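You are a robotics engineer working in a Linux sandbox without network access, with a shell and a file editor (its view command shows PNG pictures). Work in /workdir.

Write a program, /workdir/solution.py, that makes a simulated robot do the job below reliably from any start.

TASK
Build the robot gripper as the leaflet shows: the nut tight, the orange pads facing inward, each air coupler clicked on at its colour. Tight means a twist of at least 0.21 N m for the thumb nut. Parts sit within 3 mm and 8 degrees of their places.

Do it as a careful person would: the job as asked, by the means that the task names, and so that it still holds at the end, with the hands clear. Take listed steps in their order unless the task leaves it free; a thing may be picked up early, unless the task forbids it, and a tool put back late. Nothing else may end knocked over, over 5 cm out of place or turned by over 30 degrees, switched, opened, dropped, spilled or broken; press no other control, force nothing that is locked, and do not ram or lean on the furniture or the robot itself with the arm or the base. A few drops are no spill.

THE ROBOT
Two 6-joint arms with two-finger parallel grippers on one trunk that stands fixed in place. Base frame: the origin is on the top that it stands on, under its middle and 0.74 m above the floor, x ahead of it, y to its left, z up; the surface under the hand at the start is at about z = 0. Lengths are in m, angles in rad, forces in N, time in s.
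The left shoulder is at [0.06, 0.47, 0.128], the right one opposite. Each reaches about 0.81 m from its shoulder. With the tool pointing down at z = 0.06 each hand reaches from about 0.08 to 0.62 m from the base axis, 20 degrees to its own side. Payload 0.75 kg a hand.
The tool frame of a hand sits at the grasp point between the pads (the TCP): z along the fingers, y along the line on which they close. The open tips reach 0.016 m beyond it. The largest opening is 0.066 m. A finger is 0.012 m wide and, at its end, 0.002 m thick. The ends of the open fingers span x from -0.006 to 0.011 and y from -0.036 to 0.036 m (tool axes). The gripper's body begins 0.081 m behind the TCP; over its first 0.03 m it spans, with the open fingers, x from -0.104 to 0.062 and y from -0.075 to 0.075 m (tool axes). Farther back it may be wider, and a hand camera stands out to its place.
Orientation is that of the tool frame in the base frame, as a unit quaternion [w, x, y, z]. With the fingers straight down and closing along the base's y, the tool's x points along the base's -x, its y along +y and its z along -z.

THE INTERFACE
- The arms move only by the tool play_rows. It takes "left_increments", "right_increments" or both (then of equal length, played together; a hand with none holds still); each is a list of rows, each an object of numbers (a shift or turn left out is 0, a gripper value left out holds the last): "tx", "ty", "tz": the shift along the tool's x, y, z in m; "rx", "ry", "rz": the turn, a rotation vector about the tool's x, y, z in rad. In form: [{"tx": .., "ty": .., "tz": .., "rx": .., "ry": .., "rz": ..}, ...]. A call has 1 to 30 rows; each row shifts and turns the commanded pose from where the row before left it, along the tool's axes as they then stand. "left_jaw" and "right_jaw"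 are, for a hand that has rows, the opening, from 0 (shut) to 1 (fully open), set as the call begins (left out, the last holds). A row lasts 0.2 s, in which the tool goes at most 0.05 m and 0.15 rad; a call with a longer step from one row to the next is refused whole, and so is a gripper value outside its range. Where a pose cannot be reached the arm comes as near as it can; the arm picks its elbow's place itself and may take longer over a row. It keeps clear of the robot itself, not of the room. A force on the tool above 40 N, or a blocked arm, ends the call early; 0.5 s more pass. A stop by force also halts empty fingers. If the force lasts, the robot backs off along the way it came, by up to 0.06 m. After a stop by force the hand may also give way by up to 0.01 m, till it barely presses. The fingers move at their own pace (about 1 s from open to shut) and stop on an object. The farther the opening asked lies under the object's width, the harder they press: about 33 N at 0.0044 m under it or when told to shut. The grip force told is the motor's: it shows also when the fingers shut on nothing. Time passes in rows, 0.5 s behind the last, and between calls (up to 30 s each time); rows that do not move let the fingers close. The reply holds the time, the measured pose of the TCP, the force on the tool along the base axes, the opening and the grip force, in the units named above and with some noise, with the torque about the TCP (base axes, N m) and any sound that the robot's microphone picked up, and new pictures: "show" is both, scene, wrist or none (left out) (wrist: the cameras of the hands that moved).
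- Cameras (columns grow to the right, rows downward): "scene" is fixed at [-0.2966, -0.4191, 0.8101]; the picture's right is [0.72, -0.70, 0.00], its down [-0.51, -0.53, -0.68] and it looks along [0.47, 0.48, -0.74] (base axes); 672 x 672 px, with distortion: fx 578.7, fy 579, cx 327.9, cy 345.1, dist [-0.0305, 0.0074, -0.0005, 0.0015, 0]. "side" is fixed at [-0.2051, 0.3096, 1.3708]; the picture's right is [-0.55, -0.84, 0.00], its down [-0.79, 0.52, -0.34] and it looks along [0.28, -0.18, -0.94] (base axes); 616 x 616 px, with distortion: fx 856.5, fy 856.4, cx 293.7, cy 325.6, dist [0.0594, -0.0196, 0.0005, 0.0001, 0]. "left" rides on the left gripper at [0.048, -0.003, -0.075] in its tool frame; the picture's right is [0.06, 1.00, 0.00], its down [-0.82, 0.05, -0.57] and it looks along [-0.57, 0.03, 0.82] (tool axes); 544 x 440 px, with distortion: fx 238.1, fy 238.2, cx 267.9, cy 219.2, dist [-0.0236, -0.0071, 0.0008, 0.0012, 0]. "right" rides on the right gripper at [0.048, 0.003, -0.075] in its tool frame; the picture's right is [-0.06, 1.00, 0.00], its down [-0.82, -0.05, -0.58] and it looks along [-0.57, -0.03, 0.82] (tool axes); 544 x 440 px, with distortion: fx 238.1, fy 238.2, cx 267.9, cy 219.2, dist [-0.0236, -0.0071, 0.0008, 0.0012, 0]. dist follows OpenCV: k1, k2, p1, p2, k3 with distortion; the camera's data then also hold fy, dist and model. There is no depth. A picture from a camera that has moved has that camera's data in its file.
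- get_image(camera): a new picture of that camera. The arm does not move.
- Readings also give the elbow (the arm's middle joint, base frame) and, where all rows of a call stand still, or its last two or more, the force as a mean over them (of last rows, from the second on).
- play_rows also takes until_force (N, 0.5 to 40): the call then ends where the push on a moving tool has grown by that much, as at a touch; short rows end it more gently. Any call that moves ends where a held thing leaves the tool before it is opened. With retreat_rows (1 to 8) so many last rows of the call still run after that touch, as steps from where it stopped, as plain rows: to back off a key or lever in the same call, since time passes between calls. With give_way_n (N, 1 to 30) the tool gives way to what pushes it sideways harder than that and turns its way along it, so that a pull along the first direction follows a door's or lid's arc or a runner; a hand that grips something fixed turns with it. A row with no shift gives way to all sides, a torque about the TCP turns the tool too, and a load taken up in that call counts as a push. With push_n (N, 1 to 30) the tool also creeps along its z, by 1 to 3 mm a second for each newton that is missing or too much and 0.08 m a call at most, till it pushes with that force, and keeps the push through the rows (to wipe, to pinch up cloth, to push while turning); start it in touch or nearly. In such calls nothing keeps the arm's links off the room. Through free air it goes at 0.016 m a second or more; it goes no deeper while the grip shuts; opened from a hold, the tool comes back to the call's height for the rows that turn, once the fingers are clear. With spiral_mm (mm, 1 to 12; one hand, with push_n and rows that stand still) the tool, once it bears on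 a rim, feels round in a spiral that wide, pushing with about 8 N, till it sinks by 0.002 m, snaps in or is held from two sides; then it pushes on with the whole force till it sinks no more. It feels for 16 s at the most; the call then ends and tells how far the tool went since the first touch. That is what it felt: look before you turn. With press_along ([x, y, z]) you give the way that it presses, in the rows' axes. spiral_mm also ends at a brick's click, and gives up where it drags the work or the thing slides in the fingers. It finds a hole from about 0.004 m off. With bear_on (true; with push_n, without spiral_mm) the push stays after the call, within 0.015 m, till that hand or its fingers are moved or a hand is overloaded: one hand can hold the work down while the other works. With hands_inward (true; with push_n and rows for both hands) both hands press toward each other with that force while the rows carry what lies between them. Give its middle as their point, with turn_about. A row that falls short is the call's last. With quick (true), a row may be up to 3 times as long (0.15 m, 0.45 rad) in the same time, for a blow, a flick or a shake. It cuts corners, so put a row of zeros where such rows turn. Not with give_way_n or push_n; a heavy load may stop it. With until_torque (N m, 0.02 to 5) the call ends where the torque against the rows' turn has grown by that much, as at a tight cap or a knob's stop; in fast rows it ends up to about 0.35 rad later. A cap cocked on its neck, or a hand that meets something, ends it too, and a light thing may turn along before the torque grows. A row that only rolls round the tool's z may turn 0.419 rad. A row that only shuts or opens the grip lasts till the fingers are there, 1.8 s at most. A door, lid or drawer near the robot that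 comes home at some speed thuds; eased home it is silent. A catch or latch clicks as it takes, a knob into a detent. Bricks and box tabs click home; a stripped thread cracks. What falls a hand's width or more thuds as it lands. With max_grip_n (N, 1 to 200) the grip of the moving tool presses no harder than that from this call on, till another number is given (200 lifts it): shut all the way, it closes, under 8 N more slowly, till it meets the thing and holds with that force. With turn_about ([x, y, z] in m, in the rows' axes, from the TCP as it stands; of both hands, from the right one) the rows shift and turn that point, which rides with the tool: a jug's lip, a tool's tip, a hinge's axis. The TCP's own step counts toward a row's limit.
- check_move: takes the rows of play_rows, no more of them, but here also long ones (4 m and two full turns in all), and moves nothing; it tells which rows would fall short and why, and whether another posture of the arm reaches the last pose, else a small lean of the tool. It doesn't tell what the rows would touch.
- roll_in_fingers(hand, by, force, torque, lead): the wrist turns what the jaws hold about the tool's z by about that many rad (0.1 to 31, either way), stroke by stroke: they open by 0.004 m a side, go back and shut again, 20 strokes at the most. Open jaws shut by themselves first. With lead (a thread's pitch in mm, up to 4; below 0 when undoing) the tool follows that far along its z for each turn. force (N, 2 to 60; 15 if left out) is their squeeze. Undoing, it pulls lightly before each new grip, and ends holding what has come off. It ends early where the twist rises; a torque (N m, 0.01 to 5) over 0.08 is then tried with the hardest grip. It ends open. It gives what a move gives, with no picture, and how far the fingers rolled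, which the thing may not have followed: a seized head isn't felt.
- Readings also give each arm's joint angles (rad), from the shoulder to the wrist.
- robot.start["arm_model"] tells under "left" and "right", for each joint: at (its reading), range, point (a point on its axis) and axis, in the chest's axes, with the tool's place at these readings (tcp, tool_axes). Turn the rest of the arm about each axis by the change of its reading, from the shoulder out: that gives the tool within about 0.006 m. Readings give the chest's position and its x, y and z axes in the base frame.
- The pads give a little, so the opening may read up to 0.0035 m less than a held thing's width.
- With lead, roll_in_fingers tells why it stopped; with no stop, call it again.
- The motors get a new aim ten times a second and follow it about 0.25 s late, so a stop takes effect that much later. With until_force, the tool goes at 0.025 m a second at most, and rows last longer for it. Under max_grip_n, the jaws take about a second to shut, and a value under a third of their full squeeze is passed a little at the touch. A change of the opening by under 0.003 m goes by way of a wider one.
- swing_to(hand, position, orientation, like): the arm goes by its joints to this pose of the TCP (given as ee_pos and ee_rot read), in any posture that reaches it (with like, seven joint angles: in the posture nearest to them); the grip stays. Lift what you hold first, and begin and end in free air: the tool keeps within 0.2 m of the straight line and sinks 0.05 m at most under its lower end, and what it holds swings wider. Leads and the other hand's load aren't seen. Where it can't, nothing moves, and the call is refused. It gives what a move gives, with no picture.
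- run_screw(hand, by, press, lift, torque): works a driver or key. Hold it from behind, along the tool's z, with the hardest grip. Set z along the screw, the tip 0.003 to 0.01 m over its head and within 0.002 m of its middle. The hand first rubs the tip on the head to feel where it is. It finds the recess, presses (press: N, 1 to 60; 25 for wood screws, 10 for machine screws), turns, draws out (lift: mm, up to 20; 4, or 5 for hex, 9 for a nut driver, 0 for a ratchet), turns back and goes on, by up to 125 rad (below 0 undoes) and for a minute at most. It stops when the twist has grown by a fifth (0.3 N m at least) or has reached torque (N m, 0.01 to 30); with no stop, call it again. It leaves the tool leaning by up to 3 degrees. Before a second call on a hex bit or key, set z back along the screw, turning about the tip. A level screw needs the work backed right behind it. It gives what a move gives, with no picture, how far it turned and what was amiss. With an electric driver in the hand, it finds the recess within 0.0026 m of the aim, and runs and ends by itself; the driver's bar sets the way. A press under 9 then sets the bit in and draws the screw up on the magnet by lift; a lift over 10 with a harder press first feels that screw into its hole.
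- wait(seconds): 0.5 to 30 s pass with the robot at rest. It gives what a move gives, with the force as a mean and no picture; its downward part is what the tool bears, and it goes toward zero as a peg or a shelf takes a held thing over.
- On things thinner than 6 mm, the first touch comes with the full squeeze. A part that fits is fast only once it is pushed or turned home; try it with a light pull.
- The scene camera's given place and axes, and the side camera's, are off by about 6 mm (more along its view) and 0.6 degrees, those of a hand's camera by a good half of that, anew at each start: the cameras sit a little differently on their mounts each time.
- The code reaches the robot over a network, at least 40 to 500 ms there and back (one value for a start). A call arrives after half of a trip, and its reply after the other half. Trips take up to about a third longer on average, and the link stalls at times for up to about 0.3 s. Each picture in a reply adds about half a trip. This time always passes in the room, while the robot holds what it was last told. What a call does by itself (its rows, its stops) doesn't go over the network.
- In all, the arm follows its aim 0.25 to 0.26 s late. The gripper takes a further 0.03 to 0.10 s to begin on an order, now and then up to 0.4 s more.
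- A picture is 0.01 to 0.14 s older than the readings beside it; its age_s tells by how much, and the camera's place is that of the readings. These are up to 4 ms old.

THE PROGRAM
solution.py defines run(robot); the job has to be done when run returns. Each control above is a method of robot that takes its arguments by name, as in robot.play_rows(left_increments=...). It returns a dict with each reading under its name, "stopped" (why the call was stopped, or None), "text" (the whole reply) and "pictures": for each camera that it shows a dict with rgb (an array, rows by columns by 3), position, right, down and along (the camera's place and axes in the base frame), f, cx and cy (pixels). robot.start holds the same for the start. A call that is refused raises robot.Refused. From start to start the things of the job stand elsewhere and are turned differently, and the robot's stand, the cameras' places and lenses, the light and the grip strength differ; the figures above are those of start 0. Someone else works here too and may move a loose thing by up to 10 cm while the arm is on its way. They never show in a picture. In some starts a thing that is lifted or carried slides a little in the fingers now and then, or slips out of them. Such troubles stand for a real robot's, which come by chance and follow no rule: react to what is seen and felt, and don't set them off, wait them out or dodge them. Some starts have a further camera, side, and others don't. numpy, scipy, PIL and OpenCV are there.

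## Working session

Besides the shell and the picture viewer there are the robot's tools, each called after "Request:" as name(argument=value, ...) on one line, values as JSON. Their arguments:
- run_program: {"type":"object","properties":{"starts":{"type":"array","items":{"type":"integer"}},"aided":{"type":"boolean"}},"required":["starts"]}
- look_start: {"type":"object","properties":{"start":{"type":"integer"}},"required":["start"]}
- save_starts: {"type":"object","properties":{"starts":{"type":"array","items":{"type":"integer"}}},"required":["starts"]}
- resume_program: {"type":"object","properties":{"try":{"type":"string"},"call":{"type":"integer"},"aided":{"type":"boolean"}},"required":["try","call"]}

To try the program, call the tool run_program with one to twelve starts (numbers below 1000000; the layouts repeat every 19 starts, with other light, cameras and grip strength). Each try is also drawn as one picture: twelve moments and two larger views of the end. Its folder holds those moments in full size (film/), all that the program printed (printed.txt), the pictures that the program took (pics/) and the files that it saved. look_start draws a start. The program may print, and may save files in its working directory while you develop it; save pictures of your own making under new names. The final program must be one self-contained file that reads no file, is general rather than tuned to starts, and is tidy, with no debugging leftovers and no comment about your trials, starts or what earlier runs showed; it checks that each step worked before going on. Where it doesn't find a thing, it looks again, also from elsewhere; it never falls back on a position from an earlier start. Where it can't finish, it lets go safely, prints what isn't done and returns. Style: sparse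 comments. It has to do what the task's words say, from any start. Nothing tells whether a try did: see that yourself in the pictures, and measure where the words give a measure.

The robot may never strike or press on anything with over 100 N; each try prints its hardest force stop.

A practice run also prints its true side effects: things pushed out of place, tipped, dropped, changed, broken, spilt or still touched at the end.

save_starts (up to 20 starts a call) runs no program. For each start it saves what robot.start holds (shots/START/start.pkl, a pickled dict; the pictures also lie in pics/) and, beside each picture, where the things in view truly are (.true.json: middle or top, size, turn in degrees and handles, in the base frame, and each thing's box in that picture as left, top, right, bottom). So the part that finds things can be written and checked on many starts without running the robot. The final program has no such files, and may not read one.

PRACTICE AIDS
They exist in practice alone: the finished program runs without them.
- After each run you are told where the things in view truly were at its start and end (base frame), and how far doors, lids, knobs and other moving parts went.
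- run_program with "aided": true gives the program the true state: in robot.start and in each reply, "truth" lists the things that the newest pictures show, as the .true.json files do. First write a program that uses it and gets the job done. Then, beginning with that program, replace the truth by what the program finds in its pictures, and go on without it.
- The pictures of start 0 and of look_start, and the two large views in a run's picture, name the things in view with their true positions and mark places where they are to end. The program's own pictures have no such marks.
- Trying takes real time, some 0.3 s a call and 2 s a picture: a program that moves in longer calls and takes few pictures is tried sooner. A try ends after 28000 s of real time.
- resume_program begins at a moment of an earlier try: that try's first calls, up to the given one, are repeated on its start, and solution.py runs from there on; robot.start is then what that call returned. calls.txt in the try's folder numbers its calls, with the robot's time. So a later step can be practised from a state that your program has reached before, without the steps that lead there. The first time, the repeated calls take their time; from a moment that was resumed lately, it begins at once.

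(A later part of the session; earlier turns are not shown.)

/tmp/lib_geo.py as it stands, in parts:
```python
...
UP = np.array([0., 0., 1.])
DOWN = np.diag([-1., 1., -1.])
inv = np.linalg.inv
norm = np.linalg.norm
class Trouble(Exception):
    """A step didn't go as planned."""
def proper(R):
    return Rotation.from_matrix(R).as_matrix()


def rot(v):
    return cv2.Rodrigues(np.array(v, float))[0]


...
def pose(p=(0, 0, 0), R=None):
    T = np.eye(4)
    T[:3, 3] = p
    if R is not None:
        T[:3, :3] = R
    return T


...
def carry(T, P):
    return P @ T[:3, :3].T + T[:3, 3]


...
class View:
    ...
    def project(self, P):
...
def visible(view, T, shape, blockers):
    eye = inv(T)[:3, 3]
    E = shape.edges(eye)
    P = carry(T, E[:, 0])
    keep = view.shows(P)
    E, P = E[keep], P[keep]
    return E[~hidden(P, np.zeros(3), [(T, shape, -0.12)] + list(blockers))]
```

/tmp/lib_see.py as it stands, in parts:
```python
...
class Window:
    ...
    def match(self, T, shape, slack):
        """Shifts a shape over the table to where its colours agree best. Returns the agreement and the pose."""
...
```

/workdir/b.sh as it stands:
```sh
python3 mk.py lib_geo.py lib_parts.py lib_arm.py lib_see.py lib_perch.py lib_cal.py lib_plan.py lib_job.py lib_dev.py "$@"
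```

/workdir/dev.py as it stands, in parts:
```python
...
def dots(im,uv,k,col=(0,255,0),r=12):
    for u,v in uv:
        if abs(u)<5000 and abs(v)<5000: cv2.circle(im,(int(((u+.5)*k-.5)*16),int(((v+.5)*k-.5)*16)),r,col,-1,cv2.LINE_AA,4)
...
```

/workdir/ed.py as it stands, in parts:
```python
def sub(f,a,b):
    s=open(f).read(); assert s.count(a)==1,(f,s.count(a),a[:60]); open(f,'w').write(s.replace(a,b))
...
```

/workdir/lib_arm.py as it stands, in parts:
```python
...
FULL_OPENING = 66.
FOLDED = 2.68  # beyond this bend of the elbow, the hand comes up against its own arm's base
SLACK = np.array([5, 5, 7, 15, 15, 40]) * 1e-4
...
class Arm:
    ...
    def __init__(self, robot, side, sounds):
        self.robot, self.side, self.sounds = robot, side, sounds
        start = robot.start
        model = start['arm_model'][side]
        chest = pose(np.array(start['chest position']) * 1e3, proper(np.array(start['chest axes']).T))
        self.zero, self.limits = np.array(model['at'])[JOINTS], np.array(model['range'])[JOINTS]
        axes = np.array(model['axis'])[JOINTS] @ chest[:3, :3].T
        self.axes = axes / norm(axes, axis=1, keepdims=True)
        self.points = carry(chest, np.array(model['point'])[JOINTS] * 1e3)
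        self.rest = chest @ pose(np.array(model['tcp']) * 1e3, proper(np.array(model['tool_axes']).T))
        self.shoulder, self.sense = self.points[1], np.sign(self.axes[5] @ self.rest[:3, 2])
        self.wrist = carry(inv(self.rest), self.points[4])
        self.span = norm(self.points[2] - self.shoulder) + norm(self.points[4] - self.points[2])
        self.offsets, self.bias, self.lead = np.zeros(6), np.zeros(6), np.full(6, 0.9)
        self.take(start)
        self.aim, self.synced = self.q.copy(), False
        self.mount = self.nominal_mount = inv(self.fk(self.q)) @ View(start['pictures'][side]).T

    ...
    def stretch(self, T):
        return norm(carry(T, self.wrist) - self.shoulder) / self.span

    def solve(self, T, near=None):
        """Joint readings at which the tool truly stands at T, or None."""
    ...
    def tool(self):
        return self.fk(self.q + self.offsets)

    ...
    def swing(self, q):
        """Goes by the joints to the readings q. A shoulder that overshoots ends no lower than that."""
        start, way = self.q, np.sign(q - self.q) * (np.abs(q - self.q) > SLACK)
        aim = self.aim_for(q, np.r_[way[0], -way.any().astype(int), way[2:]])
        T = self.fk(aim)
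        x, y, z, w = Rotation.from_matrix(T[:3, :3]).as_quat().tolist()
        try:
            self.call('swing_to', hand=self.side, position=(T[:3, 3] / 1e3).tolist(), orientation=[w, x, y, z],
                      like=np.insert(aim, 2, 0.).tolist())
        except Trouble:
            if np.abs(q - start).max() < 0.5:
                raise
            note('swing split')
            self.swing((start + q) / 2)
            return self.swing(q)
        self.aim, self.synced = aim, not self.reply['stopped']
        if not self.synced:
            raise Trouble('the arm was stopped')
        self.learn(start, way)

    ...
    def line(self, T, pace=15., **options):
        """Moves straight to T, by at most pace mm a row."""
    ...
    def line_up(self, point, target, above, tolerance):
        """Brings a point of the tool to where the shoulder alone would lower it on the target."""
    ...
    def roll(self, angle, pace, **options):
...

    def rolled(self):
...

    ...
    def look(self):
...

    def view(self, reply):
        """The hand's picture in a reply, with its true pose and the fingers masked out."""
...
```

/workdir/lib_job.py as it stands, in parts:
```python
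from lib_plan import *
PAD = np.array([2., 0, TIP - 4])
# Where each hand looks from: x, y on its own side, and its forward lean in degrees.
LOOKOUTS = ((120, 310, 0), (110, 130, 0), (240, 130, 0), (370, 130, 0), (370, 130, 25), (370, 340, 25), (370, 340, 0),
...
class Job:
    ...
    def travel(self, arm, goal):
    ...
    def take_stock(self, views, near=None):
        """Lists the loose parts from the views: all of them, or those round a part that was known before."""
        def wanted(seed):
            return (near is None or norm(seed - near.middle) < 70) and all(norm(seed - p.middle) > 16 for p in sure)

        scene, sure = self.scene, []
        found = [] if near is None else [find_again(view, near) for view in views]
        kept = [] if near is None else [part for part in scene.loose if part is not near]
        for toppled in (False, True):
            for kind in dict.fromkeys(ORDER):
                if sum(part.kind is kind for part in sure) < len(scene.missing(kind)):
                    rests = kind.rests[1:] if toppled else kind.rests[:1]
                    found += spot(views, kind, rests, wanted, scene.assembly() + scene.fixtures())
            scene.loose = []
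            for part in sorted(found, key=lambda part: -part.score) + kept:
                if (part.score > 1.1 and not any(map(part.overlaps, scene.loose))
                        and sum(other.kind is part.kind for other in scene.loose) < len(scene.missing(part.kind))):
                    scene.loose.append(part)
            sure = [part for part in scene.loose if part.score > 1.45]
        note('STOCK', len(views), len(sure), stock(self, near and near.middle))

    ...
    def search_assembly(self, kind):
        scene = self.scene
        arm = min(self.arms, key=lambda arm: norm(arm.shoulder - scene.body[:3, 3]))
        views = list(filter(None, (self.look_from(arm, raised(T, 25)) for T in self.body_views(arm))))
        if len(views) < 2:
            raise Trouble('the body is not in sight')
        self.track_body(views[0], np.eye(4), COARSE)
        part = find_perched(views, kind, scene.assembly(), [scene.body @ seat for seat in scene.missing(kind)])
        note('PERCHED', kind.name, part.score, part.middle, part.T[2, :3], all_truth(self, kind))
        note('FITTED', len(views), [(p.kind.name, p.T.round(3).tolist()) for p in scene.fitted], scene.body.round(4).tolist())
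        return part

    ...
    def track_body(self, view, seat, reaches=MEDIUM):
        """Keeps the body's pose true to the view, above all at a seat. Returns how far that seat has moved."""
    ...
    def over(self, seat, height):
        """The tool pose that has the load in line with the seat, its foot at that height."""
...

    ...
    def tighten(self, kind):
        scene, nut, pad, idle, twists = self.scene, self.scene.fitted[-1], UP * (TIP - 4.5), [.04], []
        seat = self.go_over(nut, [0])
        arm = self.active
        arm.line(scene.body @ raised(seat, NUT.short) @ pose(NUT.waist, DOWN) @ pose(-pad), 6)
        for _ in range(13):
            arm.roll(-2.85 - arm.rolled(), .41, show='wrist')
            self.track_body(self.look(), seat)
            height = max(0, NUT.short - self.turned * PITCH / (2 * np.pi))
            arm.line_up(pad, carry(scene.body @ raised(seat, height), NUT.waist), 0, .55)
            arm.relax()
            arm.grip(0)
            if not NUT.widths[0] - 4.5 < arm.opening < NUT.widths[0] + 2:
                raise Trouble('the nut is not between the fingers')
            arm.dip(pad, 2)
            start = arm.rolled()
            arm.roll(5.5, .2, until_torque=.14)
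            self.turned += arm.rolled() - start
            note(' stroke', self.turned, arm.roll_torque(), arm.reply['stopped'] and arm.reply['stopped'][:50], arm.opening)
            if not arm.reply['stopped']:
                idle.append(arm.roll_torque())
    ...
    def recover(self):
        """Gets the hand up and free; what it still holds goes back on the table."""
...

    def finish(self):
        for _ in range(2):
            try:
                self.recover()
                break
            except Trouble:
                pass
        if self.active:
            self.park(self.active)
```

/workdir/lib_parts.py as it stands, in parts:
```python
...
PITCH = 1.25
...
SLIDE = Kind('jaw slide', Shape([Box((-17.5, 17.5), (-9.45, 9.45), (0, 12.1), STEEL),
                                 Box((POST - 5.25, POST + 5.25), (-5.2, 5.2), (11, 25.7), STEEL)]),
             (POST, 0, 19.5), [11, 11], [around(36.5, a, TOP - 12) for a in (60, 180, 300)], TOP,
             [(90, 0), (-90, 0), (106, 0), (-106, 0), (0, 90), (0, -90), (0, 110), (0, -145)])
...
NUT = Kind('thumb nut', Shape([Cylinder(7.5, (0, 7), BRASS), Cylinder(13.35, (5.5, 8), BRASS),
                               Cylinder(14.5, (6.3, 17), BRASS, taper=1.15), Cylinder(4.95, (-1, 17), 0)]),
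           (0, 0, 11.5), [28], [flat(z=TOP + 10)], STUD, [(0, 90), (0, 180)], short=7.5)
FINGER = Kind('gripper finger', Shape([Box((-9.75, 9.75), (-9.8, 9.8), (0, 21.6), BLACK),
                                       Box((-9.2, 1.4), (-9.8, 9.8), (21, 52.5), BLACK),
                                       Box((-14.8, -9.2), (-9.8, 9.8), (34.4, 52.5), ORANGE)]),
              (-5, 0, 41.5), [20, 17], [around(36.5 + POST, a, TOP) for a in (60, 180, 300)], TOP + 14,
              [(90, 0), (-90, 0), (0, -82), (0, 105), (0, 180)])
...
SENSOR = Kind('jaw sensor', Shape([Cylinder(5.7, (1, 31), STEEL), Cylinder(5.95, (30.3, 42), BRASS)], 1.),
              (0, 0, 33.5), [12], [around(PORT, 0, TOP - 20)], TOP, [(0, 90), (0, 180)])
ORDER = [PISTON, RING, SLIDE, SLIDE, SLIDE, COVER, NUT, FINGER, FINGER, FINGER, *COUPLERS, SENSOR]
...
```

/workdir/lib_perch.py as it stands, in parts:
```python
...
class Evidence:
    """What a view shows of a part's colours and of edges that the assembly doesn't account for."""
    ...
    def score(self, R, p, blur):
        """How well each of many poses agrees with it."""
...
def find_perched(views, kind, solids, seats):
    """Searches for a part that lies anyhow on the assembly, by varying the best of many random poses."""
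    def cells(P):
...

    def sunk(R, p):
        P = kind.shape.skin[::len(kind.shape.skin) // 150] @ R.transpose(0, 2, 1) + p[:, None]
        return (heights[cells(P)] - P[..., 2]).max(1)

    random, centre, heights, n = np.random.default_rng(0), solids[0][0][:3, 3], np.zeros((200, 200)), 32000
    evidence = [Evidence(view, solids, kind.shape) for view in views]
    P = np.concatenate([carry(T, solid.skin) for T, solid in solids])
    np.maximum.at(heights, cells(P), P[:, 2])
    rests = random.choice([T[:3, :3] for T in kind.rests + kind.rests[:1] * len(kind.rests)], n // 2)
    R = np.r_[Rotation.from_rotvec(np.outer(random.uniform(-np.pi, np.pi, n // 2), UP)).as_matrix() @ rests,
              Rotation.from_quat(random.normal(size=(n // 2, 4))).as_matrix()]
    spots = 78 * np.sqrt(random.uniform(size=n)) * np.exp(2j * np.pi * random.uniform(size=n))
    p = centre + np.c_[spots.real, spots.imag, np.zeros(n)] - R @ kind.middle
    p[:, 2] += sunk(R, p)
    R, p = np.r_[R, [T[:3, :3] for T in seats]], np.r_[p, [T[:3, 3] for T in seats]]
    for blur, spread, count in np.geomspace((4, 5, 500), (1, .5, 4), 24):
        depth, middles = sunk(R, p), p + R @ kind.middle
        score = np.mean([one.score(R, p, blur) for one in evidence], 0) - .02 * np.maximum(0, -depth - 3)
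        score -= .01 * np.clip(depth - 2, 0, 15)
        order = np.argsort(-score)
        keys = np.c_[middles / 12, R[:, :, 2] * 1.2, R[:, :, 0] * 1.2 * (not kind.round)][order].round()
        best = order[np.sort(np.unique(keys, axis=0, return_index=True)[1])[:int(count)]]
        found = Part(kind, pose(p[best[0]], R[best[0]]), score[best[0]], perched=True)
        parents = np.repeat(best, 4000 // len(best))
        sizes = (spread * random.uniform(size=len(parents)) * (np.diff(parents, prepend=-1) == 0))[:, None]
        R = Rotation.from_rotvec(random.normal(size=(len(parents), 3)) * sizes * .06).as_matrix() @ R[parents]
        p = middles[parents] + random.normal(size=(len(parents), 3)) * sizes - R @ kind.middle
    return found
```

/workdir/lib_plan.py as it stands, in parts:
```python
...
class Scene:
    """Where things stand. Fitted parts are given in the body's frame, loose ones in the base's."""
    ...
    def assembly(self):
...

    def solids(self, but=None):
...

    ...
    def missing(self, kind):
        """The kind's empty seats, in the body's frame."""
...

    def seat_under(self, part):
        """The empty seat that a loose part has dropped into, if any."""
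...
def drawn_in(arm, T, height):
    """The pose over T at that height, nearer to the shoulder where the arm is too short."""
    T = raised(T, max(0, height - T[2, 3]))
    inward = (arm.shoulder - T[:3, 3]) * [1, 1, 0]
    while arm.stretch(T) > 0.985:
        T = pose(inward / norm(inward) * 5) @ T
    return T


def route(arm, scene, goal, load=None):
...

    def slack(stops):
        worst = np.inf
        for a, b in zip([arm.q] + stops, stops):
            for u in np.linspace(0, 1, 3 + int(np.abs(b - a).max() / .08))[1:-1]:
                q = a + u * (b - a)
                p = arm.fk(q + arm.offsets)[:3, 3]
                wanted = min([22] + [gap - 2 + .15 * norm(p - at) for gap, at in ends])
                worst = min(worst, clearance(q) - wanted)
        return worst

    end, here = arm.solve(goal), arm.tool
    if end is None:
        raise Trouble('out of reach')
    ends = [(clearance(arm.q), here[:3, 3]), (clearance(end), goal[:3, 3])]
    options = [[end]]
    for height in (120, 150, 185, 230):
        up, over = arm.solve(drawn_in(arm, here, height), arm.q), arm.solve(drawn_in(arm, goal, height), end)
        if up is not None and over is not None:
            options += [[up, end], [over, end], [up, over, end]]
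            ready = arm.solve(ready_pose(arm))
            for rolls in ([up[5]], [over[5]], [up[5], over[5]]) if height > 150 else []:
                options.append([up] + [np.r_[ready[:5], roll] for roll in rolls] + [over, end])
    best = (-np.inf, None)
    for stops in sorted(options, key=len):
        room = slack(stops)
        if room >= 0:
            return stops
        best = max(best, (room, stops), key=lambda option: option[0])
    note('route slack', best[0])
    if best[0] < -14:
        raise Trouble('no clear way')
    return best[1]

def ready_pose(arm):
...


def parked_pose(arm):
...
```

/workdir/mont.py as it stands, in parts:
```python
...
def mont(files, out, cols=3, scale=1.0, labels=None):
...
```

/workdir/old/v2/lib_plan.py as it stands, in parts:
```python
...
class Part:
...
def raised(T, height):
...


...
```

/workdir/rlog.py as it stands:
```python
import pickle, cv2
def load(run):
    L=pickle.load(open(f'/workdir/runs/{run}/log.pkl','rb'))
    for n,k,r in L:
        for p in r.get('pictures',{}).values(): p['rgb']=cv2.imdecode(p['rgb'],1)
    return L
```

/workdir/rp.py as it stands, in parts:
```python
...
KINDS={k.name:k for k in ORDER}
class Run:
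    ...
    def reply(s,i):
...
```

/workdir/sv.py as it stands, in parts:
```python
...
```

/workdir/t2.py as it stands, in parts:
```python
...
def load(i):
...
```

```bash
cd /workdir; python3 - <<'E'
import pickle,numpy as np
np.set_printoptions(precision=3,suppress=True,linewidth=200)
for run,rng,side in (('016_start8',range(369,376),'left'),('016_start17',range(617,623),'left'),('016_start10',range(604,615),'left')):
    L=pickle.load(open(f'runs/{run}/log.pkl','rb')); print(run)
    for i in rng:
        n,k,r=L[i]
        print(i,n,(k.get('like') and np.array(k['like'])) if n=='swing_to' else len(k.get(side+'_increments',[])),r.get('refused') or (np.array(r[side+'_ee_pos']),np.array(r[side+'_joint angles']),r[side+'_contact_force'],r['stopped'] and r['stopped'][:60]),[ (x,r[x]) for x in r if 'reach' in x])
print(np.array(L[0][2]['arm_model']['left']['range']))
E
python3 sv.py 016_start8 -f 372 373; cp v/a.png v/b.png; python3 sv.py 016_start17 -f 619 620
```

```text
016_start8
369 play_rows 4 (array([0.203, 0.055, 0.036]), array([1.025, 0.6  , 0.   , 1.447, 0.489, 1.435, 0.894]), [0.3, -1.0, -2.9], None) []
370 swing_to [1.025 0.422 0.    1.166 0.507 1.793 1.098] (array([0.204, 0.054, 0.182]), array([1.023, 0.457, 0.   , 1.182, 0.499, 1.791, 1.093]), [-0.2, 1.0, -0.9], None) []
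371 swing_to [ 1.196  0.785  0.     0.671 -0.191  0.651  0.232] (array([ 0.347, -0.202,  0.218]), array([ 1.203,  1.108,  0.   ,  0.037, -0.147,  1.045,  0.162]), [1.3, -3.3, 2.0], None) []
372 swing_to [ 1.188  0.858  0.     0.94  -0.322  0.336  0.39 ] (array([ 0.349, -0.207,  0.193]), array([ 1.203,  1.148,  0.   ,  0.035, -0.15 ,  1.023,  0.168]), [0.8, -2.6, 1.4], None) []
373 play_rows 1 (array([ 0.349, -0.207,  0.193]), array([ 1.201,  1.148,  0.   ,  0.037, -0.15 ,  1.021,  0.168]), [0.5, -2.8, 0.3], 'stopped in row 1 (left hand): the arm was blocked; the comma') []
374 play_rows 1 (array([ 0.349, -0.207,  0.193]), array([ 1.201,  1.148,  0.   ,  0.035, -0.15 ,  1.021,  0.168]), [0.6, -2.5, 0.0], None) []
375 play_rows 1 (array([ 0.349, -0.207,  0.193]), array([ 1.201,  1.148,  0.   ,  0.035, -0.15 ,  1.023,  0.168]), [0.6, -2.8, 0.5], None) []
016_start17
617 play_rows 1 (array([0.234, 0.338, 0.24 ]), array([ 0.613, -0.456,  0.   ,  1.974,  0.04 ,  1.639,  2.201]), [0.6, -0.1, -0.1], None) []
618 swing_to [ 2.402 -0.46   0.     2.486  0.21   1.261  0.774] (array([-0.086,  0.389,  0.097]), array([ 2.396, -0.457,  0.   ,  2.487,  0.208,  1.262,  0.782]), [-0.4, 0.4, 1.7], None) []
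619 play_rows 1 (array([-0.086,  0.389,  0.097]), array([ 2.396, -0.457,  0.   ,  2.489,  0.208,  1.26 ,  0.778]), [-0.3, -1.2, 1.5], None) []
620 play_rows 8 (array([-0.085,  0.39 ,  0.096]), array([ 2.398, -0.457,  0.   ,  2.489,  0.208,  1.26 ,  0.778]), [-0.6, -1.7, 1.1], None) [('left hand out of reach, approached as far as the arm can', "row 1 (row 1: the arm would meet the robot's body; short by 0.008 m and 0.017 rad)")]
621 play_rows 1 (array([-0.086,  0.389,  0.096]), array([ 2.398, -0.457,  0.   ,  2.491,  0.208,  1.26 ,  0.778]), [0.1, -0.3, 0.6], None) []
622 play_rows 1 (array([-0.086,  0.39 ,  0.096]), array([ 2.4  , -0.457,  0.   ,  2.491,  0.208,  1.258,  0.778]), [-0.4, -1.0, 0.0], None) []
016_start10
604 play_rows 28 (array([ 0.361, -0.003,  0.088]), array([1.004, 1.026, 0.   , 0.363, 0.002, 1.861, 2.777]), [2.2, -4.2, 4.3], 'stopped in row 2 (left hand): the torque grew by the amount ') []
605 play_rows 2 (array([ 0.361, -0.003,  0.088]), array([1.004, 1.014, 0.   , 0.386, 0.   , 1.847, 2.758]), [3.3, -4.1, 4.0], None) []
606 play_rows 2 (array([ 0.361, -0.003,  0.088]), array([1.004, 1.045, 0.   , 0.323, 0.   , 1.887, 2.723]), [-1.9, 2.7, -3.6], None) []
607 play_rows 2 (array([ 0.361, -0.002,  0.088]), array([ 1.004,  1.047,  0.   ,  0.321, -0.002,  1.89 ,  2.693]), [-3.6, 4.1, -3.3], None) []
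608 play_rows 2 (array([ 0.361, -0.002,  0.088]), array([ 1.004,  1.035,  0.   ,  0.347, -0.002,  1.876,  2.66 ]), [-4.6, 3.7, -3.8], None) []
609 swing_to [ 1.003  1.003  0.     0.343 -0.001  1.876  2.659] (array([ 0.361, -0.002,  0.089]), array([ 1.004,  1.035,  0.   ,  0.344, -0.002,  1.876,  2.656]), [-0.4, 0.6, -4.0], None) []
610 play_rows 2 (array([ 0.361, -0.002,  0.089]), array([ 1.004,  1.033,  0.   ,  0.346, -0.002,  1.876,  2.658]), [-1.1, 0.0, -6.4], None) []
611 play_rows 1 (array([ 0.361, -0.001,  0.089]), array([ 1.004,  1.033,  0.   ,  0.346, -0.002,  1.88 ,  2.658]), [-2.4, 2.4, -0.1], None) []
612 play_rows 1 (array([ 0.361, -0.002,  0.085]), array([ 1.004,  1.04 ,  0.   ,  0.347, -0.002,  1.873,  2.658]), [1.8, -2.2, 0.5], None) []
613 play_rows 1 (array([ 0.361, -0.002,  0.086]), array([ 1.004,  1.042,  0.   ,  0.337, -0.002,  1.878,  2.658]), [1.4, -2.9, 0.5], None) []
614 swing_to [ 1.225 -0.632  0.     2.087 -0.031  1.69   1.186] (array([0.123, 0.314, 0.239]), array([ 1.218, -0.627,  0.   ,  2.089, -0.03 ,  1.691,  1.189]), [1.6, -0.5, 0.8], None) []
[[-3.054  3.054]
 [-1.815  1.222]
 [ 0.     0.   ]
 [ 0.035  3.107]
 [-3.054  3.054]
 [-1.833  2.199]
 [-3.054  3.054]]
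```

View /workdir/v/a.png

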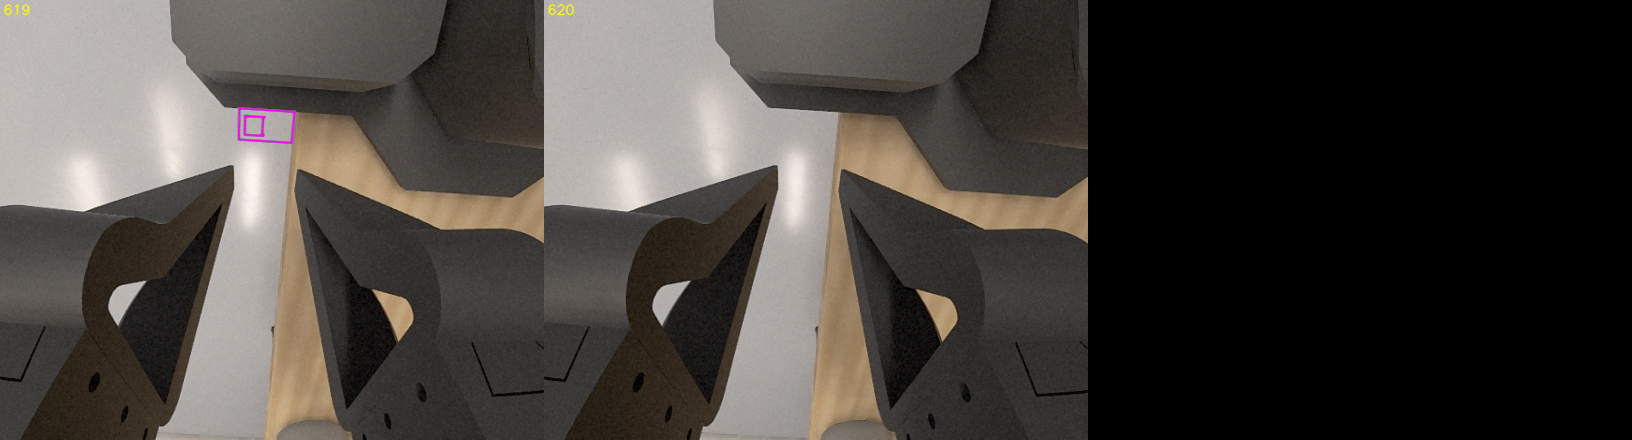

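View /workdir/v/b.png

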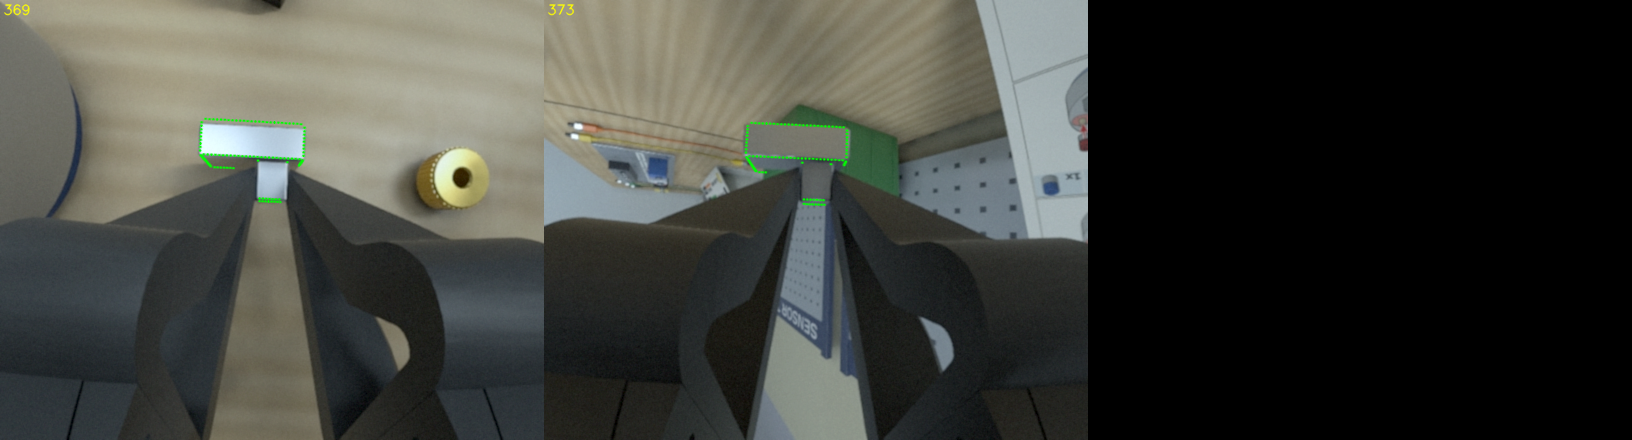

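```bash
cd /workdir; python3 - <<'E'
import pickle,numpy as np,glob
np.set_printoptions(precision=3,suppress=True,linewidth=200)
L=pickle.load(open('runs/016_start8/log.pkl','rb'))
for i in (371,372): print(L[i][1]['position'],[l for l in L[i][2]['text'].split('\n') if not l.startswith(('right','chest'))])
L=pickle.load(open('runs/016_start10/log.pkl','rb'))
print([(i,L[i][0][0],L[i][2]['left_joint angles'][3]) for i in range(500,606,3)])
for f in sorted(glob.glob('runs/01[456]*/log.pkl')):
    L=pickle.load(open(f,'rb')); bad=[]; low=9
    for i,(n,k,r) in enumerate(L):
        if 'refused' in r: bad.append((i,'ref')); continue
        low=min(low,r['left_joint angles'][3],r['right_joint angles'][3])
        if n=='swing_to':
            d=np.abs(np.array(k['like'])-r[k['hand']+'_joint angles']).max()
            if d>.1: bad.append((i,round(d,2),round(k['like'][3],2)))
    if bad or low<.6: print(f[5:-8],low,bad[:6])
E
awk '$1>=495 && $1<=604' runs/016_start10/notes.txt | grep -v -E 'SURVEY|body' | cut -c1-150
```

```text
[0.34630827538847486, -0.19517354006999638, 0.23286642452154308] ['time_s: 825.1', 'left_ee_pos: [0.3467, -0.2021, 0.2178]', 'left_ee_rot: [0.4, 0.443, 0.768, -0.231]', 'left_contact_force: [1.3, -3.3, 2.0]', 'left_torque: [0.03, 0.05, 0.01]', 'left_width: 0.0112', 'left_grip_force: 26.2', 'left_joint angles: [1.203, 1.108, 0.0, 0.037, -0.147, 1.045, 0.162]', 'left_elbow: [0.166, 0.195, 0.2081]']
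[0.35121053530349733, -0.1975911275059091, 0.10842432914192164] ['time_s: 826.6', 'left_ee_pos: [0.3493, -0.2073, 0.1932]', 'left_ee_rot: [0.396, 0.445, 0.77, -0.227]', 'left_contact_force: [0.8, -2.6, 1.4]', 'left_torque: [0.07, 0.04, -0.03]', 'left_width: 0.0112', 'left_grip_force: 26.2', 'left_joint angles: [1.203, 1.148, 0.0, 0.035, -0.15, 1.023, 0.168]', 'left_elbow: [0.168, 0.192, 0.1969]']
[(500, 'p', 0.721), (503, 'p', 0.719), (506, 'p', 0.696), (509, 'p', 0.682), (512, 'p', 0.674), (515, 'p', 0.668), (518, 'p', 0.667), (521, 'p', 0.658), (524, 'p', 0.649), (527, 'p', 0.651), (530, 'p', 0.621), (533, 'p', 0.63), (536, 'p', 0.599), (539, 'p', 0.564), (542, 'p', 0.555), (545, 'p', 0.552), (548, 'p', 0.524), (551, 'p', 0.543), (554, 'p', 0.553), (557, 'p', 0.55), (560, 'p', 0.522), (563, 'p', 0.513), (566, 'p', 0.503), (569, 'p', 0.475), (572, 'p', 0.464), (575, 'p', 0.457), (578, 'p', 0.447), (581, 'p', 0.435), (584, 'p', 0.44), (587, 'p', 0.436), (590, 'p', 0.407), (593, 'p', 0.372), (596, 'p', 0.386), (599, 'p', 0.319), (602, 'p', 0.304), (605, 'p', 0.386)]
014_start19 0.281 [(332, 'ref'), (414, np.float64(0.81), 1.27)]
014_start20 0.262 [(123, 'ref')]
014_start21 0.572 []
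014_start22 0.56 [(125, np.float64(0.14), 2.3)]
014_start23 0.377 []
014_start25 0.735 [(292, 'ref')]
014_start26 0.607 [(159, np.float64(1.94), 2.19), (198, np.float64(2.06), 2.19), (421, np.float64(0.22), 0.98), (745, 'ref')]
014_start28 0.565 [(284, 'ref'), (1225, 'ref'), (1227, 'ref')]
014_start29 0.274 [(146, 'ref')]
014_start30 0.569 []
015_start31 0.56 [(107, 'ref'), (108, 'ref'), (111, 'ref')]
015_start32 0.555 []
015_start33 0.536 [(224, 'ref'), (226, 'ref'), (287, 'ref'), (288, 'ref'), (291, 'ref'), (633, 'ref')]
015_start34 0.515 [(241, 'ref'), (243, 'ref'), (454, np.float64(0.45), 1.49), (524, 'ref')]
015_start35 0.555 []
015_start36 0.592 []
015_start37 0.569 []
015_start38 0.349 []
015_start39 0.581 [(252, np.float64(0.57), 0.79)]
015_start40 0.586 [(250, np.float64(0.13), 1.38)]
015_start41 0.506 []
015_start42 0.405 []
016_start0 0.553 [(201, 'ref')]
016_start10 0.3 []
016_start12 0.569 [(101, 'ref'), (103, 'ref'), (139, np.float64(1.11), 1.18), (523, np.float64(2.09), 1.17), (771, np.float64(1.42), 1.26), (948, np.float64(0.98), 1.59)]
016_start14 0.543 [(1115, 'ref')]
016_start17 0.634 [(1275, 'ref')]
016_start8 0.033 [(371, np.float64(0.63), 0.67), (372, np.float64(0.91), 0.94)]
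499  stroke 5.49 0.04 None 27.00
511  stroke 10.97 0.08 None 26.20
520  stroke 16.46 0.07 None 27.00
531  stroke 21.94 0.05 None 26.20
549  stroke 27.42 0.08 None 27.00
561  stroke 32.91 0.05 None 26.20
571  stroke 37.86 0.20 stopped in row 27 (left hand): the torque grew by  26.20
584  snug [0.   0.1  0.07 0.12 0.1  0.16 0.12 0.21 0.17 0.22 0.24 0.28 0.23 0.26] 0.05 None
604  stroke 37.93 0.14 stopped in row 2 (left hand): the torque grew by t 26.20
```

```bash
cd /workdir; cat > w15.py <<'E'
import pickle,numpy as np,glob,sys
from scipy.spatial.transform import Rotation
np.set_printoptions(precision=1,suppress=True,linewidth=200)
for f in sorted(glob.glob('runs/%s*/log.pkl'%sys.argv[1])):
    idx=[int(l.split()[0]) for l in open(f[:-7]+'notes.txt') if ' stroke' in l]
    if not idx: continue
    L=pickle.load(open(f,'rb')); out=[]; el=[]
    for i in idx:
        side=[k for k in L[i][1] if k.endswith('_increments')][0].split('_')[0]; r=L[i-2][2]
        w,x,y,z=r[side+'_ee_rot']; Z=Rotation.from_quat([x,y,z,w]).as_matrix()[:,2]
        out.append(Z[:2]); el.append(r[side+'_joint angles'][3])
    out=np.array(out); print(f[5:-8],side,np.linalg.norm(out-out[0],axis=1)*57.3,'elbow %.2f %.2f'%(el[0],el[-1]))
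E
python3 w15.py 015; python3 w15.py 016
```

```text
015_start31 right [0.  0.7 0.9 1.3 1.4 1.4 2.4] elbow 1.27 1.32
015_start32 right [0.  0.2 0.3 0.4 0.3 0.1 0.1 0.3] elbow 1.67 1.69
015_start33 right [0.  1.1 1.4 2.3 2.6 3.  3.4] elbow 0.81 0.70
015_start34 right [0.  0.6 0.8 1.3 1.8 1.8 2.3] elbow 1.71 1.68
015_start35 left [0.  0.2 0.5 0.6 1.  1.3 1.6] elbow 1.15 1.11
015_start36 left [0.  0.3 0.7 0.4 0.2 0.7 1.5] elbow 1.04 1.01
015_start37 left [0.  0.4 1.  1.5 1.8 2.2 2.6] elbow 1.10 1.05
015_start38 right [0.  0.2 0.4 0.8 1.4 1.7 1.8] elbow 1.36 1.37
015_start39 left [0.  0.6 1.  1.6 1.9 2.1 2.9] elbow 1.09 1.07
015_start40 left [0.  1.3 1.6 1.8 2.5 3.2 4.4] elbow 1.64 1.72
015_start41 right [0.  0.1 0.2 0.3 0.7 0.8 0.9] elbow 1.60 1.59
015_start42 left [0.  0.5 0.3 0.6 0.4 0.5 0.5] elbow 1.66 1.67
016_start0 right [0.  0.3 0.  0.3 0.5 0.5 0.7] elbow 1.39 1.39
016_start10 right [0.  0.5 1.4 1.6 3.6 3.6 4.5 5.9 2.2] elbow 0.72 0.81
016_start12 right [0.  0.2 0.  0.2 0.3 0.7 1.1] elbow 1.27 1.25
016_start14 right [0.  0.3 0.8 1.1 1.1 1.3 1.8 1.9] elbow 1.30 1.33
016_start17 left [0.  0.5 0.5 0.5 0.6 0.4 0.7] elbow 1.05 1.04
016_start5 left [0.  0.3 0.6 1.3 1.8 2.5 2.6] elbow 1.59 1.64
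```

```bash
cd /workdir; python3 - <<'E'
import pickle,numpy as np,glob
np.set_printoptions(precision=3,suppress=True,linewidth=200)
L=pickle.load(open('runs/016_start8/log.pkl','rb'))
for i in range(379,len(L)):
    n,k,r=L[i]; print(i,n,k.get('like') and np.array(k['like']),r['time_s'],r['left_joint angles'],r['stopped'])
n=0
for f in sorted(glob.glob('runs/01[456]*/log.pkl')):
    L=pickle.load(open(f,'rb'))
    s=[(round(k['like'][3],2),r[k['hand']+'_joint angles'][3]) for nn,k,r in L if nn=='swing_to' and 'refused' not in r and k['like'][3]<.68]
    n+=len(s); print(len(s),min(s,default=None),end='; ')
print(n)
import collections
print(collections.Counter(r['refused'][:150] for f in glob.glob('runs/01[56]*/log.pkl') for _,_,r in pickle.load(open(f,'rb')) if 'refused' in r))
E
```

```text
379 play_rows None 836.6 [1.203, 1.15, 0.0, 0.033, -0.15, 1.023, 0.168] None
380 play_rows None 838.0 [1.203, 1.15, 0.0, 0.033, -0.15, 1.023, 0.168] None
381 play_rows None 839.3 [1.203, 1.15, 0.0, 0.033, -0.15, 1.023, 0.168] None
382 swing_to [ 0.199 -0.483  0.     1.878 -0.016  1.705  0.225] 842.9 [0.208, -0.469, 0.0, 1.88, -0.019, 1.703, 0.222] None
2 (0.57, 0.592); 2 (0.62, 0.637); 0 None; 1 (0.54, 0.56); 1 (0.58, 0.614); 0 None; 0 None; 1 (0.6, 0.607); 1 (0.61, 0.627); 2 (0.56, 0.565); 2 (0.62, 0.618); 3 (0.53, 0.569); 6 (0.55, 0.564); 4 (0.54, 0.555); 9 (0.57, 0.588); 13 (0.52, 0.515); 1 (0.53, 0.555); 2 (0.57, 0.592); 5 (0.54, 0.576); 2 (0.59, 0.607); 3 (0.56, 0.581); 3 (0.57, 0.586); 2 (0.49, 0.508); 6 (0.5, 0.504); 14 (0.52, 0.559); 11 (0.34, 0.344); 12 (0.54, 0.569); 4 (0.53, 0.543); 1 (0.61, 0.634); 0 None; 0 None; 2 (0.64, 0.67); 115
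Counter({'it found no way there; nothing moved': 20})
```

```bash
cd /workdir; python3 - <<'E'
from ed import *
J='lib_job.py'; P='lib_plan.py'; A='lib_arm.py'; C='lib_perch.py'
sub(A,"FOLDED = 2.68 ","STRAIGHT = .36  # the elbow's reading with the arm stretched out\nFOLDED = 2.68 ")
sub(A,"""        self.aim, self.synced = aim, not self.reply['stopped']
        if not self.synced:
            raise Trouble('the arm was stopped')
""","""        self.aim, self.synced = aim, not self.reply['stopped'] and np.abs(self.q - q).max() < .2
        if not self.synced:
            raise Trouble('the arm did not get there')
""")
sub(P,"while arm.stretch(T) > 0.985:","while arm.stretch(T) > 0.975:")
sub(P,"""        up, over = arm.solve(drawn_in(arm, here, height), arm.q), arm.solve(drawn_in(arm, goal, height), end)
        if up is not None and over is not None:
            options += [[up, end], [over, end], [up, over, end]]
            ready = arm.solve(ready_pose(arm))
            for rolls in ([up[5]], [over[5]], [up[5], over[5]]) if height > 150 else []:
                options.append([up] + [np.r_[ready[:5], roll] for roll in rolls] + [over, end])
    best = (-np.inf, None)
    for stops in sorted(options, key=len):
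""","""        up, over = lifted(here, arm.q, height), lifted(goal, end, height)
        options += [[up, end], [over, end], [up, over, end]]
        for rolls in ([up[5]], [over[5]], [up[5], over[5]]) if height > 150 else []:
            options.append([up] + [np.r_[ready[:5], roll] for roll in rolls] + [over, end])
    best = (-np.inf, None)
    for stops in sorted((stops for stops in options if arm.q[2] > STRAIGHT or len(stops) > 3), key=len):
""")
sub(P,"""    def slack(stops):""","""    def lifted(T, q, height):
        above = arm.solve(drawn_in(arm, T, height), q)
        return q if above is None else above

    def slack(stops):""")
sub(P,"end, here = arm.solve(goal), arm.tool\n","end, ready, here = arm.solve(goal), arm.solve(ready_pose(arm)), arm.tool\n")
sub(J,"""        arm.line(scene.body @ raised(seat, NUT.short) @ pose(NUT.waist, DOWN) @ pose(-pad), 6)
        for _ in range(13):
            arm.roll(-2.85 - arm.rolled(), .41, show='wrist')
            self.track_body(self.look(), seat)
            height = max(0, NUT.short - self.turned * PITCH / (2 * np.pi))
            arm.line_up(pad, carry(scene.body @ raised(seat, height), NUT.waist), 0, .55)
""","""        for _ in range(13):
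            waist = carry(seat, NUT.waist) + UP * max(0, NUT.short - self.turned * PITCH / (2 * np.pi))
            arm.roll(-2.85 - arm.rolled(), .41)
            plumb = rot(np.cross(UP, arm.tool[:3, 2])) @ arm.tool[:3, :3]
            arm.line(pose(carry(scene.body, waist), plumb) @ pose(-pad), 6, show='wrist')
            self.track_body(self.look(), seat)
            arm.line_up(pad, carry(scene.body, waist), 0, .55)
""")
sub(J,"""            return (near is None or norm(seed - near.middle) < 70) and all(norm(seed - p.middle) > 16 for p in sure)

""","""            return (seed[0] > 0 and (near is None or norm(seed - near.middle) < 70)
                    and all(norm(seed - part.middle) > 16 for part in sure))

        def credible(part):
            return part.score > 1.1 + .1 * sum(norm(T[:2, 3] - part.middle[:2]) < 45 for T in scene.mishaps)

""")
sub(J,"if (part.score > 1.1 and not any(","if (credible(part) and not any(")
sub(J,"find_perched(views, kind, scene.assembly(), [","find_perched(views, kind, scene.solids(), [")
sub(C,"""        return (heights[cells(P)] - P[..., 2]).max(1)
""","""        seated = np.any([norm(p[:, :2] - T[:2, 3], axis=1) < 3 for T in seats], 0) & (R[:, 2, 2] > .98)
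        return np.where(seated, seats[0][2, 3] - p[:, 2], (heights[cells(P)] - P[..., 2]).max(1))
""")
sub(C,"""        score = np.mean([one.score(R, p, blur) for one in evidence], 0) - .02 * np.maximum(0, -depth - 3)
        score -= .01 * np.clip(depth - 2, 0, 15)
""","""        score = np.mean([one.score(R, p, blur) for one in evidence], 0) - (norm((middles - centre)[:, :2], axis=1) > 75)
        score -= .01 * np.clip(depth - 2, 0, 15) + .02 * np.maximum(0, -depth - 3)
""")
sub(C,"spots = 78 * np.sqrt","spots = 75 * np.sqrt")
s=open(J).read(); a=s.index("    def finish(self):")
s=s[:a]+'''    def finish(self):
        """Puts down what is still held and takes the hand clear."""
        for _ in range(3):
            with suppress(Trouble):
                self.recover()
            with suppress(Trouble):
                if self.active:
                    self.travel(self.active, parked_pose(self.active))
                if not self.load:
                    return

    def left_undone(self):
        undone = [kind.name for kind in dict.fromkeys(ORDER) for _ in self.scene.missing(kind)]
        undone += ['checking the ' + self.unchecked.kind.name] if self.unchecked else []
        return undone + ([] if self.tight else ['tightening the nut'])
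'''
s=s.replace("from lib_plan import *\n","from lib_plan import *\nfrom contextlib import suppress\n")
open(J,'w').write(s)
E
sh b.sh; cat rp.py; cat > w16.py <<'E'
"""re-run perch searches of a batch"""
from rp import *
import re,ast,glob
cases=[]
for f in sorted(glob.glob('runs/%s*/notes.txt'%sys.argv[1])):
    N=open(f).read().split('\n'); seen=set()
    for a,b in zip(N,N[1:]):
        if ' PERCHED ' in a and a.split('] ')[-1] not in seen: seen.add(a.split('] ')[-1]); cases.append((f[5:-10],a,b))
for run,a,b in cases[int(sys.argv[2])::2]:
    R=Run(run); i=int(a.split()[0]); name=re.match(r'\d+ PERCHED (\D+) \d',a).group(1); k=KINDS[name]
    m=re.match(r'\d+ FITTED (\d+) (\[.*\]) (\[\[.*\]\])$',b); n=int(m.group(1)); j=b.rindex(' [[',0,len(b)) 
    fitted,body=ast.literal_eval('('+re.sub(r'(\)\]|\[\]) \[\[',r'\1,[[',b.split(' ',3)[3])+')')
    sc=Scene([]); sc.body=np.array(body); sc.body[:3,:3]=proper(sc.body[:3,:3]); sc.fitted=[Part(KINDS[x],np.array(T)) for x,T in fitted]
    idx=[j for j in range(i,0,-1) if R.L[j][2].get('pictures')][:n]; V=[R.view(j) for j in idx]
    kinds=[k]+([x for x in (SLIDE,FINGER,SENSOR,NUT) if x is not k and sc.missing(x)][:0])
    p=find_perched(V,k,sc.assembly(),[sc.body@S for S in sc.missing(k)])
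    print(run,a[:a.index(']',a.index(']')+1)+1],'->',round(p.score,2),p.middle.round(),p.T[2,:3].round(2),sc.seat_under(p) is not None,flush=True)
E
```

```text
"""replay helpers"""
import pickle,re,sys
exec(open('/workdir/solution.py').read())
KINDS={k.name:k for k in ORDER}
class Run:
    def __init__(s,run):
        s.name=run; s.L=pickle.load(open(f'/workdir/runs/{run}/log.pkl','rb')); s.notes=open(f'/workdir/runs/{run}/notes.txt').read().split('\n')
        S=s.reply(0)
        class R: start=S
        s.robot=R; s.arms=[Arm(R,h) for h in ('left','right')]; s.arm=dict(zip(('left','right'),s.arms))
        cal=[n for n in s.notes if ' CAL ' in n]
        if cal: s.z=np.array(eval(cal[0].split(' CAL ')[1])); Calibration(s.arms,np.eye(4)).adopt(s.z)
    def reply(s,i):
        r=dict(s.L[i][2]); r['pictures']={k:dict(p,rgb=cv2.imdecode(p['rgb'],1)) for k,p in r.get('pictures',{}).items()}; return r
    def side(s,i):
        n,k,r=s.L[i]; return k.get('hand') or ('left' if 'left_increments' in k else 'right' if 'right_increments' in k else None)
    def at(s,i,pics=True):
        a=s.arm[s.side(i)]; a.take(s.reply(i) if pics else s.L[i][2]); return a
    def view(s,i):
        a=s.at(i); return a,a.view(a.reply['pictures'][a.side])
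def near_truth(r,p,name=None):
    C=[t for t in r.get('truth') or [] if (t['name']==name if name else t['name'] in KINDS)]
    return min(C,key=lambda t:norm(np.array(t['centre'])*1e3-p)) if C else None
```

```bash
cd /workdir; sed -i "s/Arm(R,h) for/Arm(R,h,[]) for/; s/return a,a.view(a.reply\['pictures'\]\[a.side\])/return a.view(a.reply)/; s/cal\[0\].split/cal[-1].split/" rp.py; (python3 w16.py 016 0 > o1.txt 2>&1 & python3 w16.py 016 1 > o2.txt 2>&1; wait); cat o1.txt o2.txt | sort | cut -c1-200
```

```text
016_start0 124 PERCHED piston 0.64 [201.47  -0.5   67.09] [ 0.98 -0.17  0.02] -> 0.64 [201.  -0.  67.] [ 0.98 -0.17  0.02] False
016_start0 410 PERCHED round cover 2.07 [150.9   -1.19  54.61] [ 0.03 -0.02  1.  ] -> 2.06 [151.  -1.  55.] [0.02 0.02 1.  ] True
016_start0 589 PERCHED gripper finger 0.73 [55.08 -2.45 25.41] [-0.31 -0.41 -0.86] -> 0.42 [120. -26.  74.] [-0.  0.  1.] True
016_start10 125 PERCHED piston 1.07 [326.21 -12.53  62.6 ] [0.02 0.06 1.  ] -> 1.07 [326. -13.  63.] [0.   0.06 1.  ] False
016_start10 425 PERCHED round cover 2.02 [353.88  24.71  61.31] [-0.18 -0.27  0.95] -> 2.02 [354.  25.  61.] [-0.17 -0.26  0.95] False
016_start10 730 PERCHED gripper finger 0.89 [350.01 -60.93  74.4 ] [-0.01  0.01  1.  ] -> 0.89 [350. -61.  74.] [-0.01  0.01  1.  ] False
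016_start12 266 PERCHED jaw slide 0.79 [384.77 -42.01  57.79] [-0.01  0.07  1.  ] -> 0.79 [385. -42.  58.] [-0.01  0.07  1.  ] False
016_start12 492 PERCHED round cover 1.73 [355.86 -43.87  67.26] [-0.43 -0.3   0.85] -> 1.71 [356. -44.  67.] [-0.5  -0.15  0.86] False
016_start14 263 PERCHED jaw slide 0.62 [390.59 -81.34  67.91] [ 0.07 -0.71 -0.7 ] -> 0.62 [391. -81.  68.] [ 0.07 -0.71 -0.7 ] False
016_start14 521 PERCHED round cover 1.66 [349.88 -92.72  70.67] [-0.25  0.54  0.81] -> 1.72 [349. -92.  70.] [-0.26 -0.54  0.8 ] False
016_start14 579 PERCHED round cover 1.64 [349.97 -87.24  70.58] [0.11 0.6  0.79] -> 1.68 [350. -87.  70.] [ 0.44 -0.43  0.79] False
016_start14 646 PERCHED round cover 1.56 [351.34 -86.15  71.05] [ 0.03 -0.63  0.78] -> 1.51 [351. -87.  71.] [-0.57  0.28  0.78] False
016_start17 158 PERCHED bronze ring 1.21 [248.08 -45.3   56.9 ] [-0.02 -0.03  1.  ] -> 1.21 [248. -45.  57.] [-0.04 -0.03  1.  ] False
016_start17 245 PERCHED jaw slide 0.83 [232.28  15.13  63.32] [0.38 0.05 0.92] -> 0.83 [232.  15.  63.] [0.38 0.05 0.92] False
016_start17 483 PERCHED jaw slide 1.06 [232.16  29.29  56.22] [ 0.3  -0.2  -0.93] -> 1.06 [232.  29.  56.] [ 0.3  -0.2  -0.93] False
016_start17 583 PERCHED jaw slide 0.74 [190.73 -29.99  59.82] [ 0.04  1.   -0.06] -> 0.74 [191. -30.  60.] [ 0.04  1.   -0.06] False
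016_start3 179 PERCHED bronze ring 0.93 [168.6  -21.09  56.23] [-0.01 -0.03  1.  ] -> 0.93 [169. -21.  56.] [ 0.   -0.05  1.  ] False
016_start5 277 PERCHED thumb nut 1.34 [203.76  75.1   71.85] [-0.02  0.1  -0.99] -> 1.35 [204.  74.  72.] [ 0.02  0.02 -1.  ] False
016_start8 192 PERCHED jaw slide 0.61 [184.06 -51.67  54.81] [0.43 0.9  0.05] -> 0.61 [184. -52.  55.] [0.43 0.9  0.06] False
```

```bash
cd /workdir; cat > w17.py <<'E'
from rp import *
import ast
from dev import mont,dots
run,i=sys.argv[1],int(sys.argv[2]); R=Run(run); a=[n for n in R.notes if n.startswith('%d PERCHED'%i)][0]; b=[n for n in R.notes if n.startswith('%d FITTED'%i)][0]
k=KINDS[re.match(r'\d+ PERCHED (\D+) \d',a).group(1)]; n=int(b.split()[2])
fitted,body=ast.literal_eval('('+re.sub(r'(\)\]|\[\]) \[\[',r'\1,[[',b.split(' ',3)[3])+')')
sc=Scene([]); sc.body=np.array(body); sc.body[:3,:3]=proper(sc.body[:3,:3]); sc.fitted=[Part(KINDS[x],np.array(T)) for x,T in fitted]
V=[R.view(j) for j in [j for j in range(i,0,-1) if R.L[j][2].get('pictures')][:n]]
p=find_perched(V,k,sc.assembly(),[sc.body@S for S in sc.missing(k)]); ims=[]
for v in V:
    e=Evidence(v,sc.assembly(),k.shape); print(e.score(p.T[None,:3,:3],p.T[None,:3,3],1))
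    im=cv2.resize(v.img.astype(np.uint8)[...,::-1],None,fx=2,fy=2); dots(im,v.project(carry(inv(v.T)@p.T,visible(v,inv(v.T)@p.T,k.shape,[])[:,0])),2,r=14)
    u,w=v.project(carry(inv(v.T),p.middle))*2; ims.append(cv2.getRectSubPix(im,(280,280),(float(u),float(w))))
mont(ims,'v/a.png',6,1,['']*n)
E
python3 w17.py 016_start0 589
```

```text
[0.56]
[0.38]
[0.31]
```

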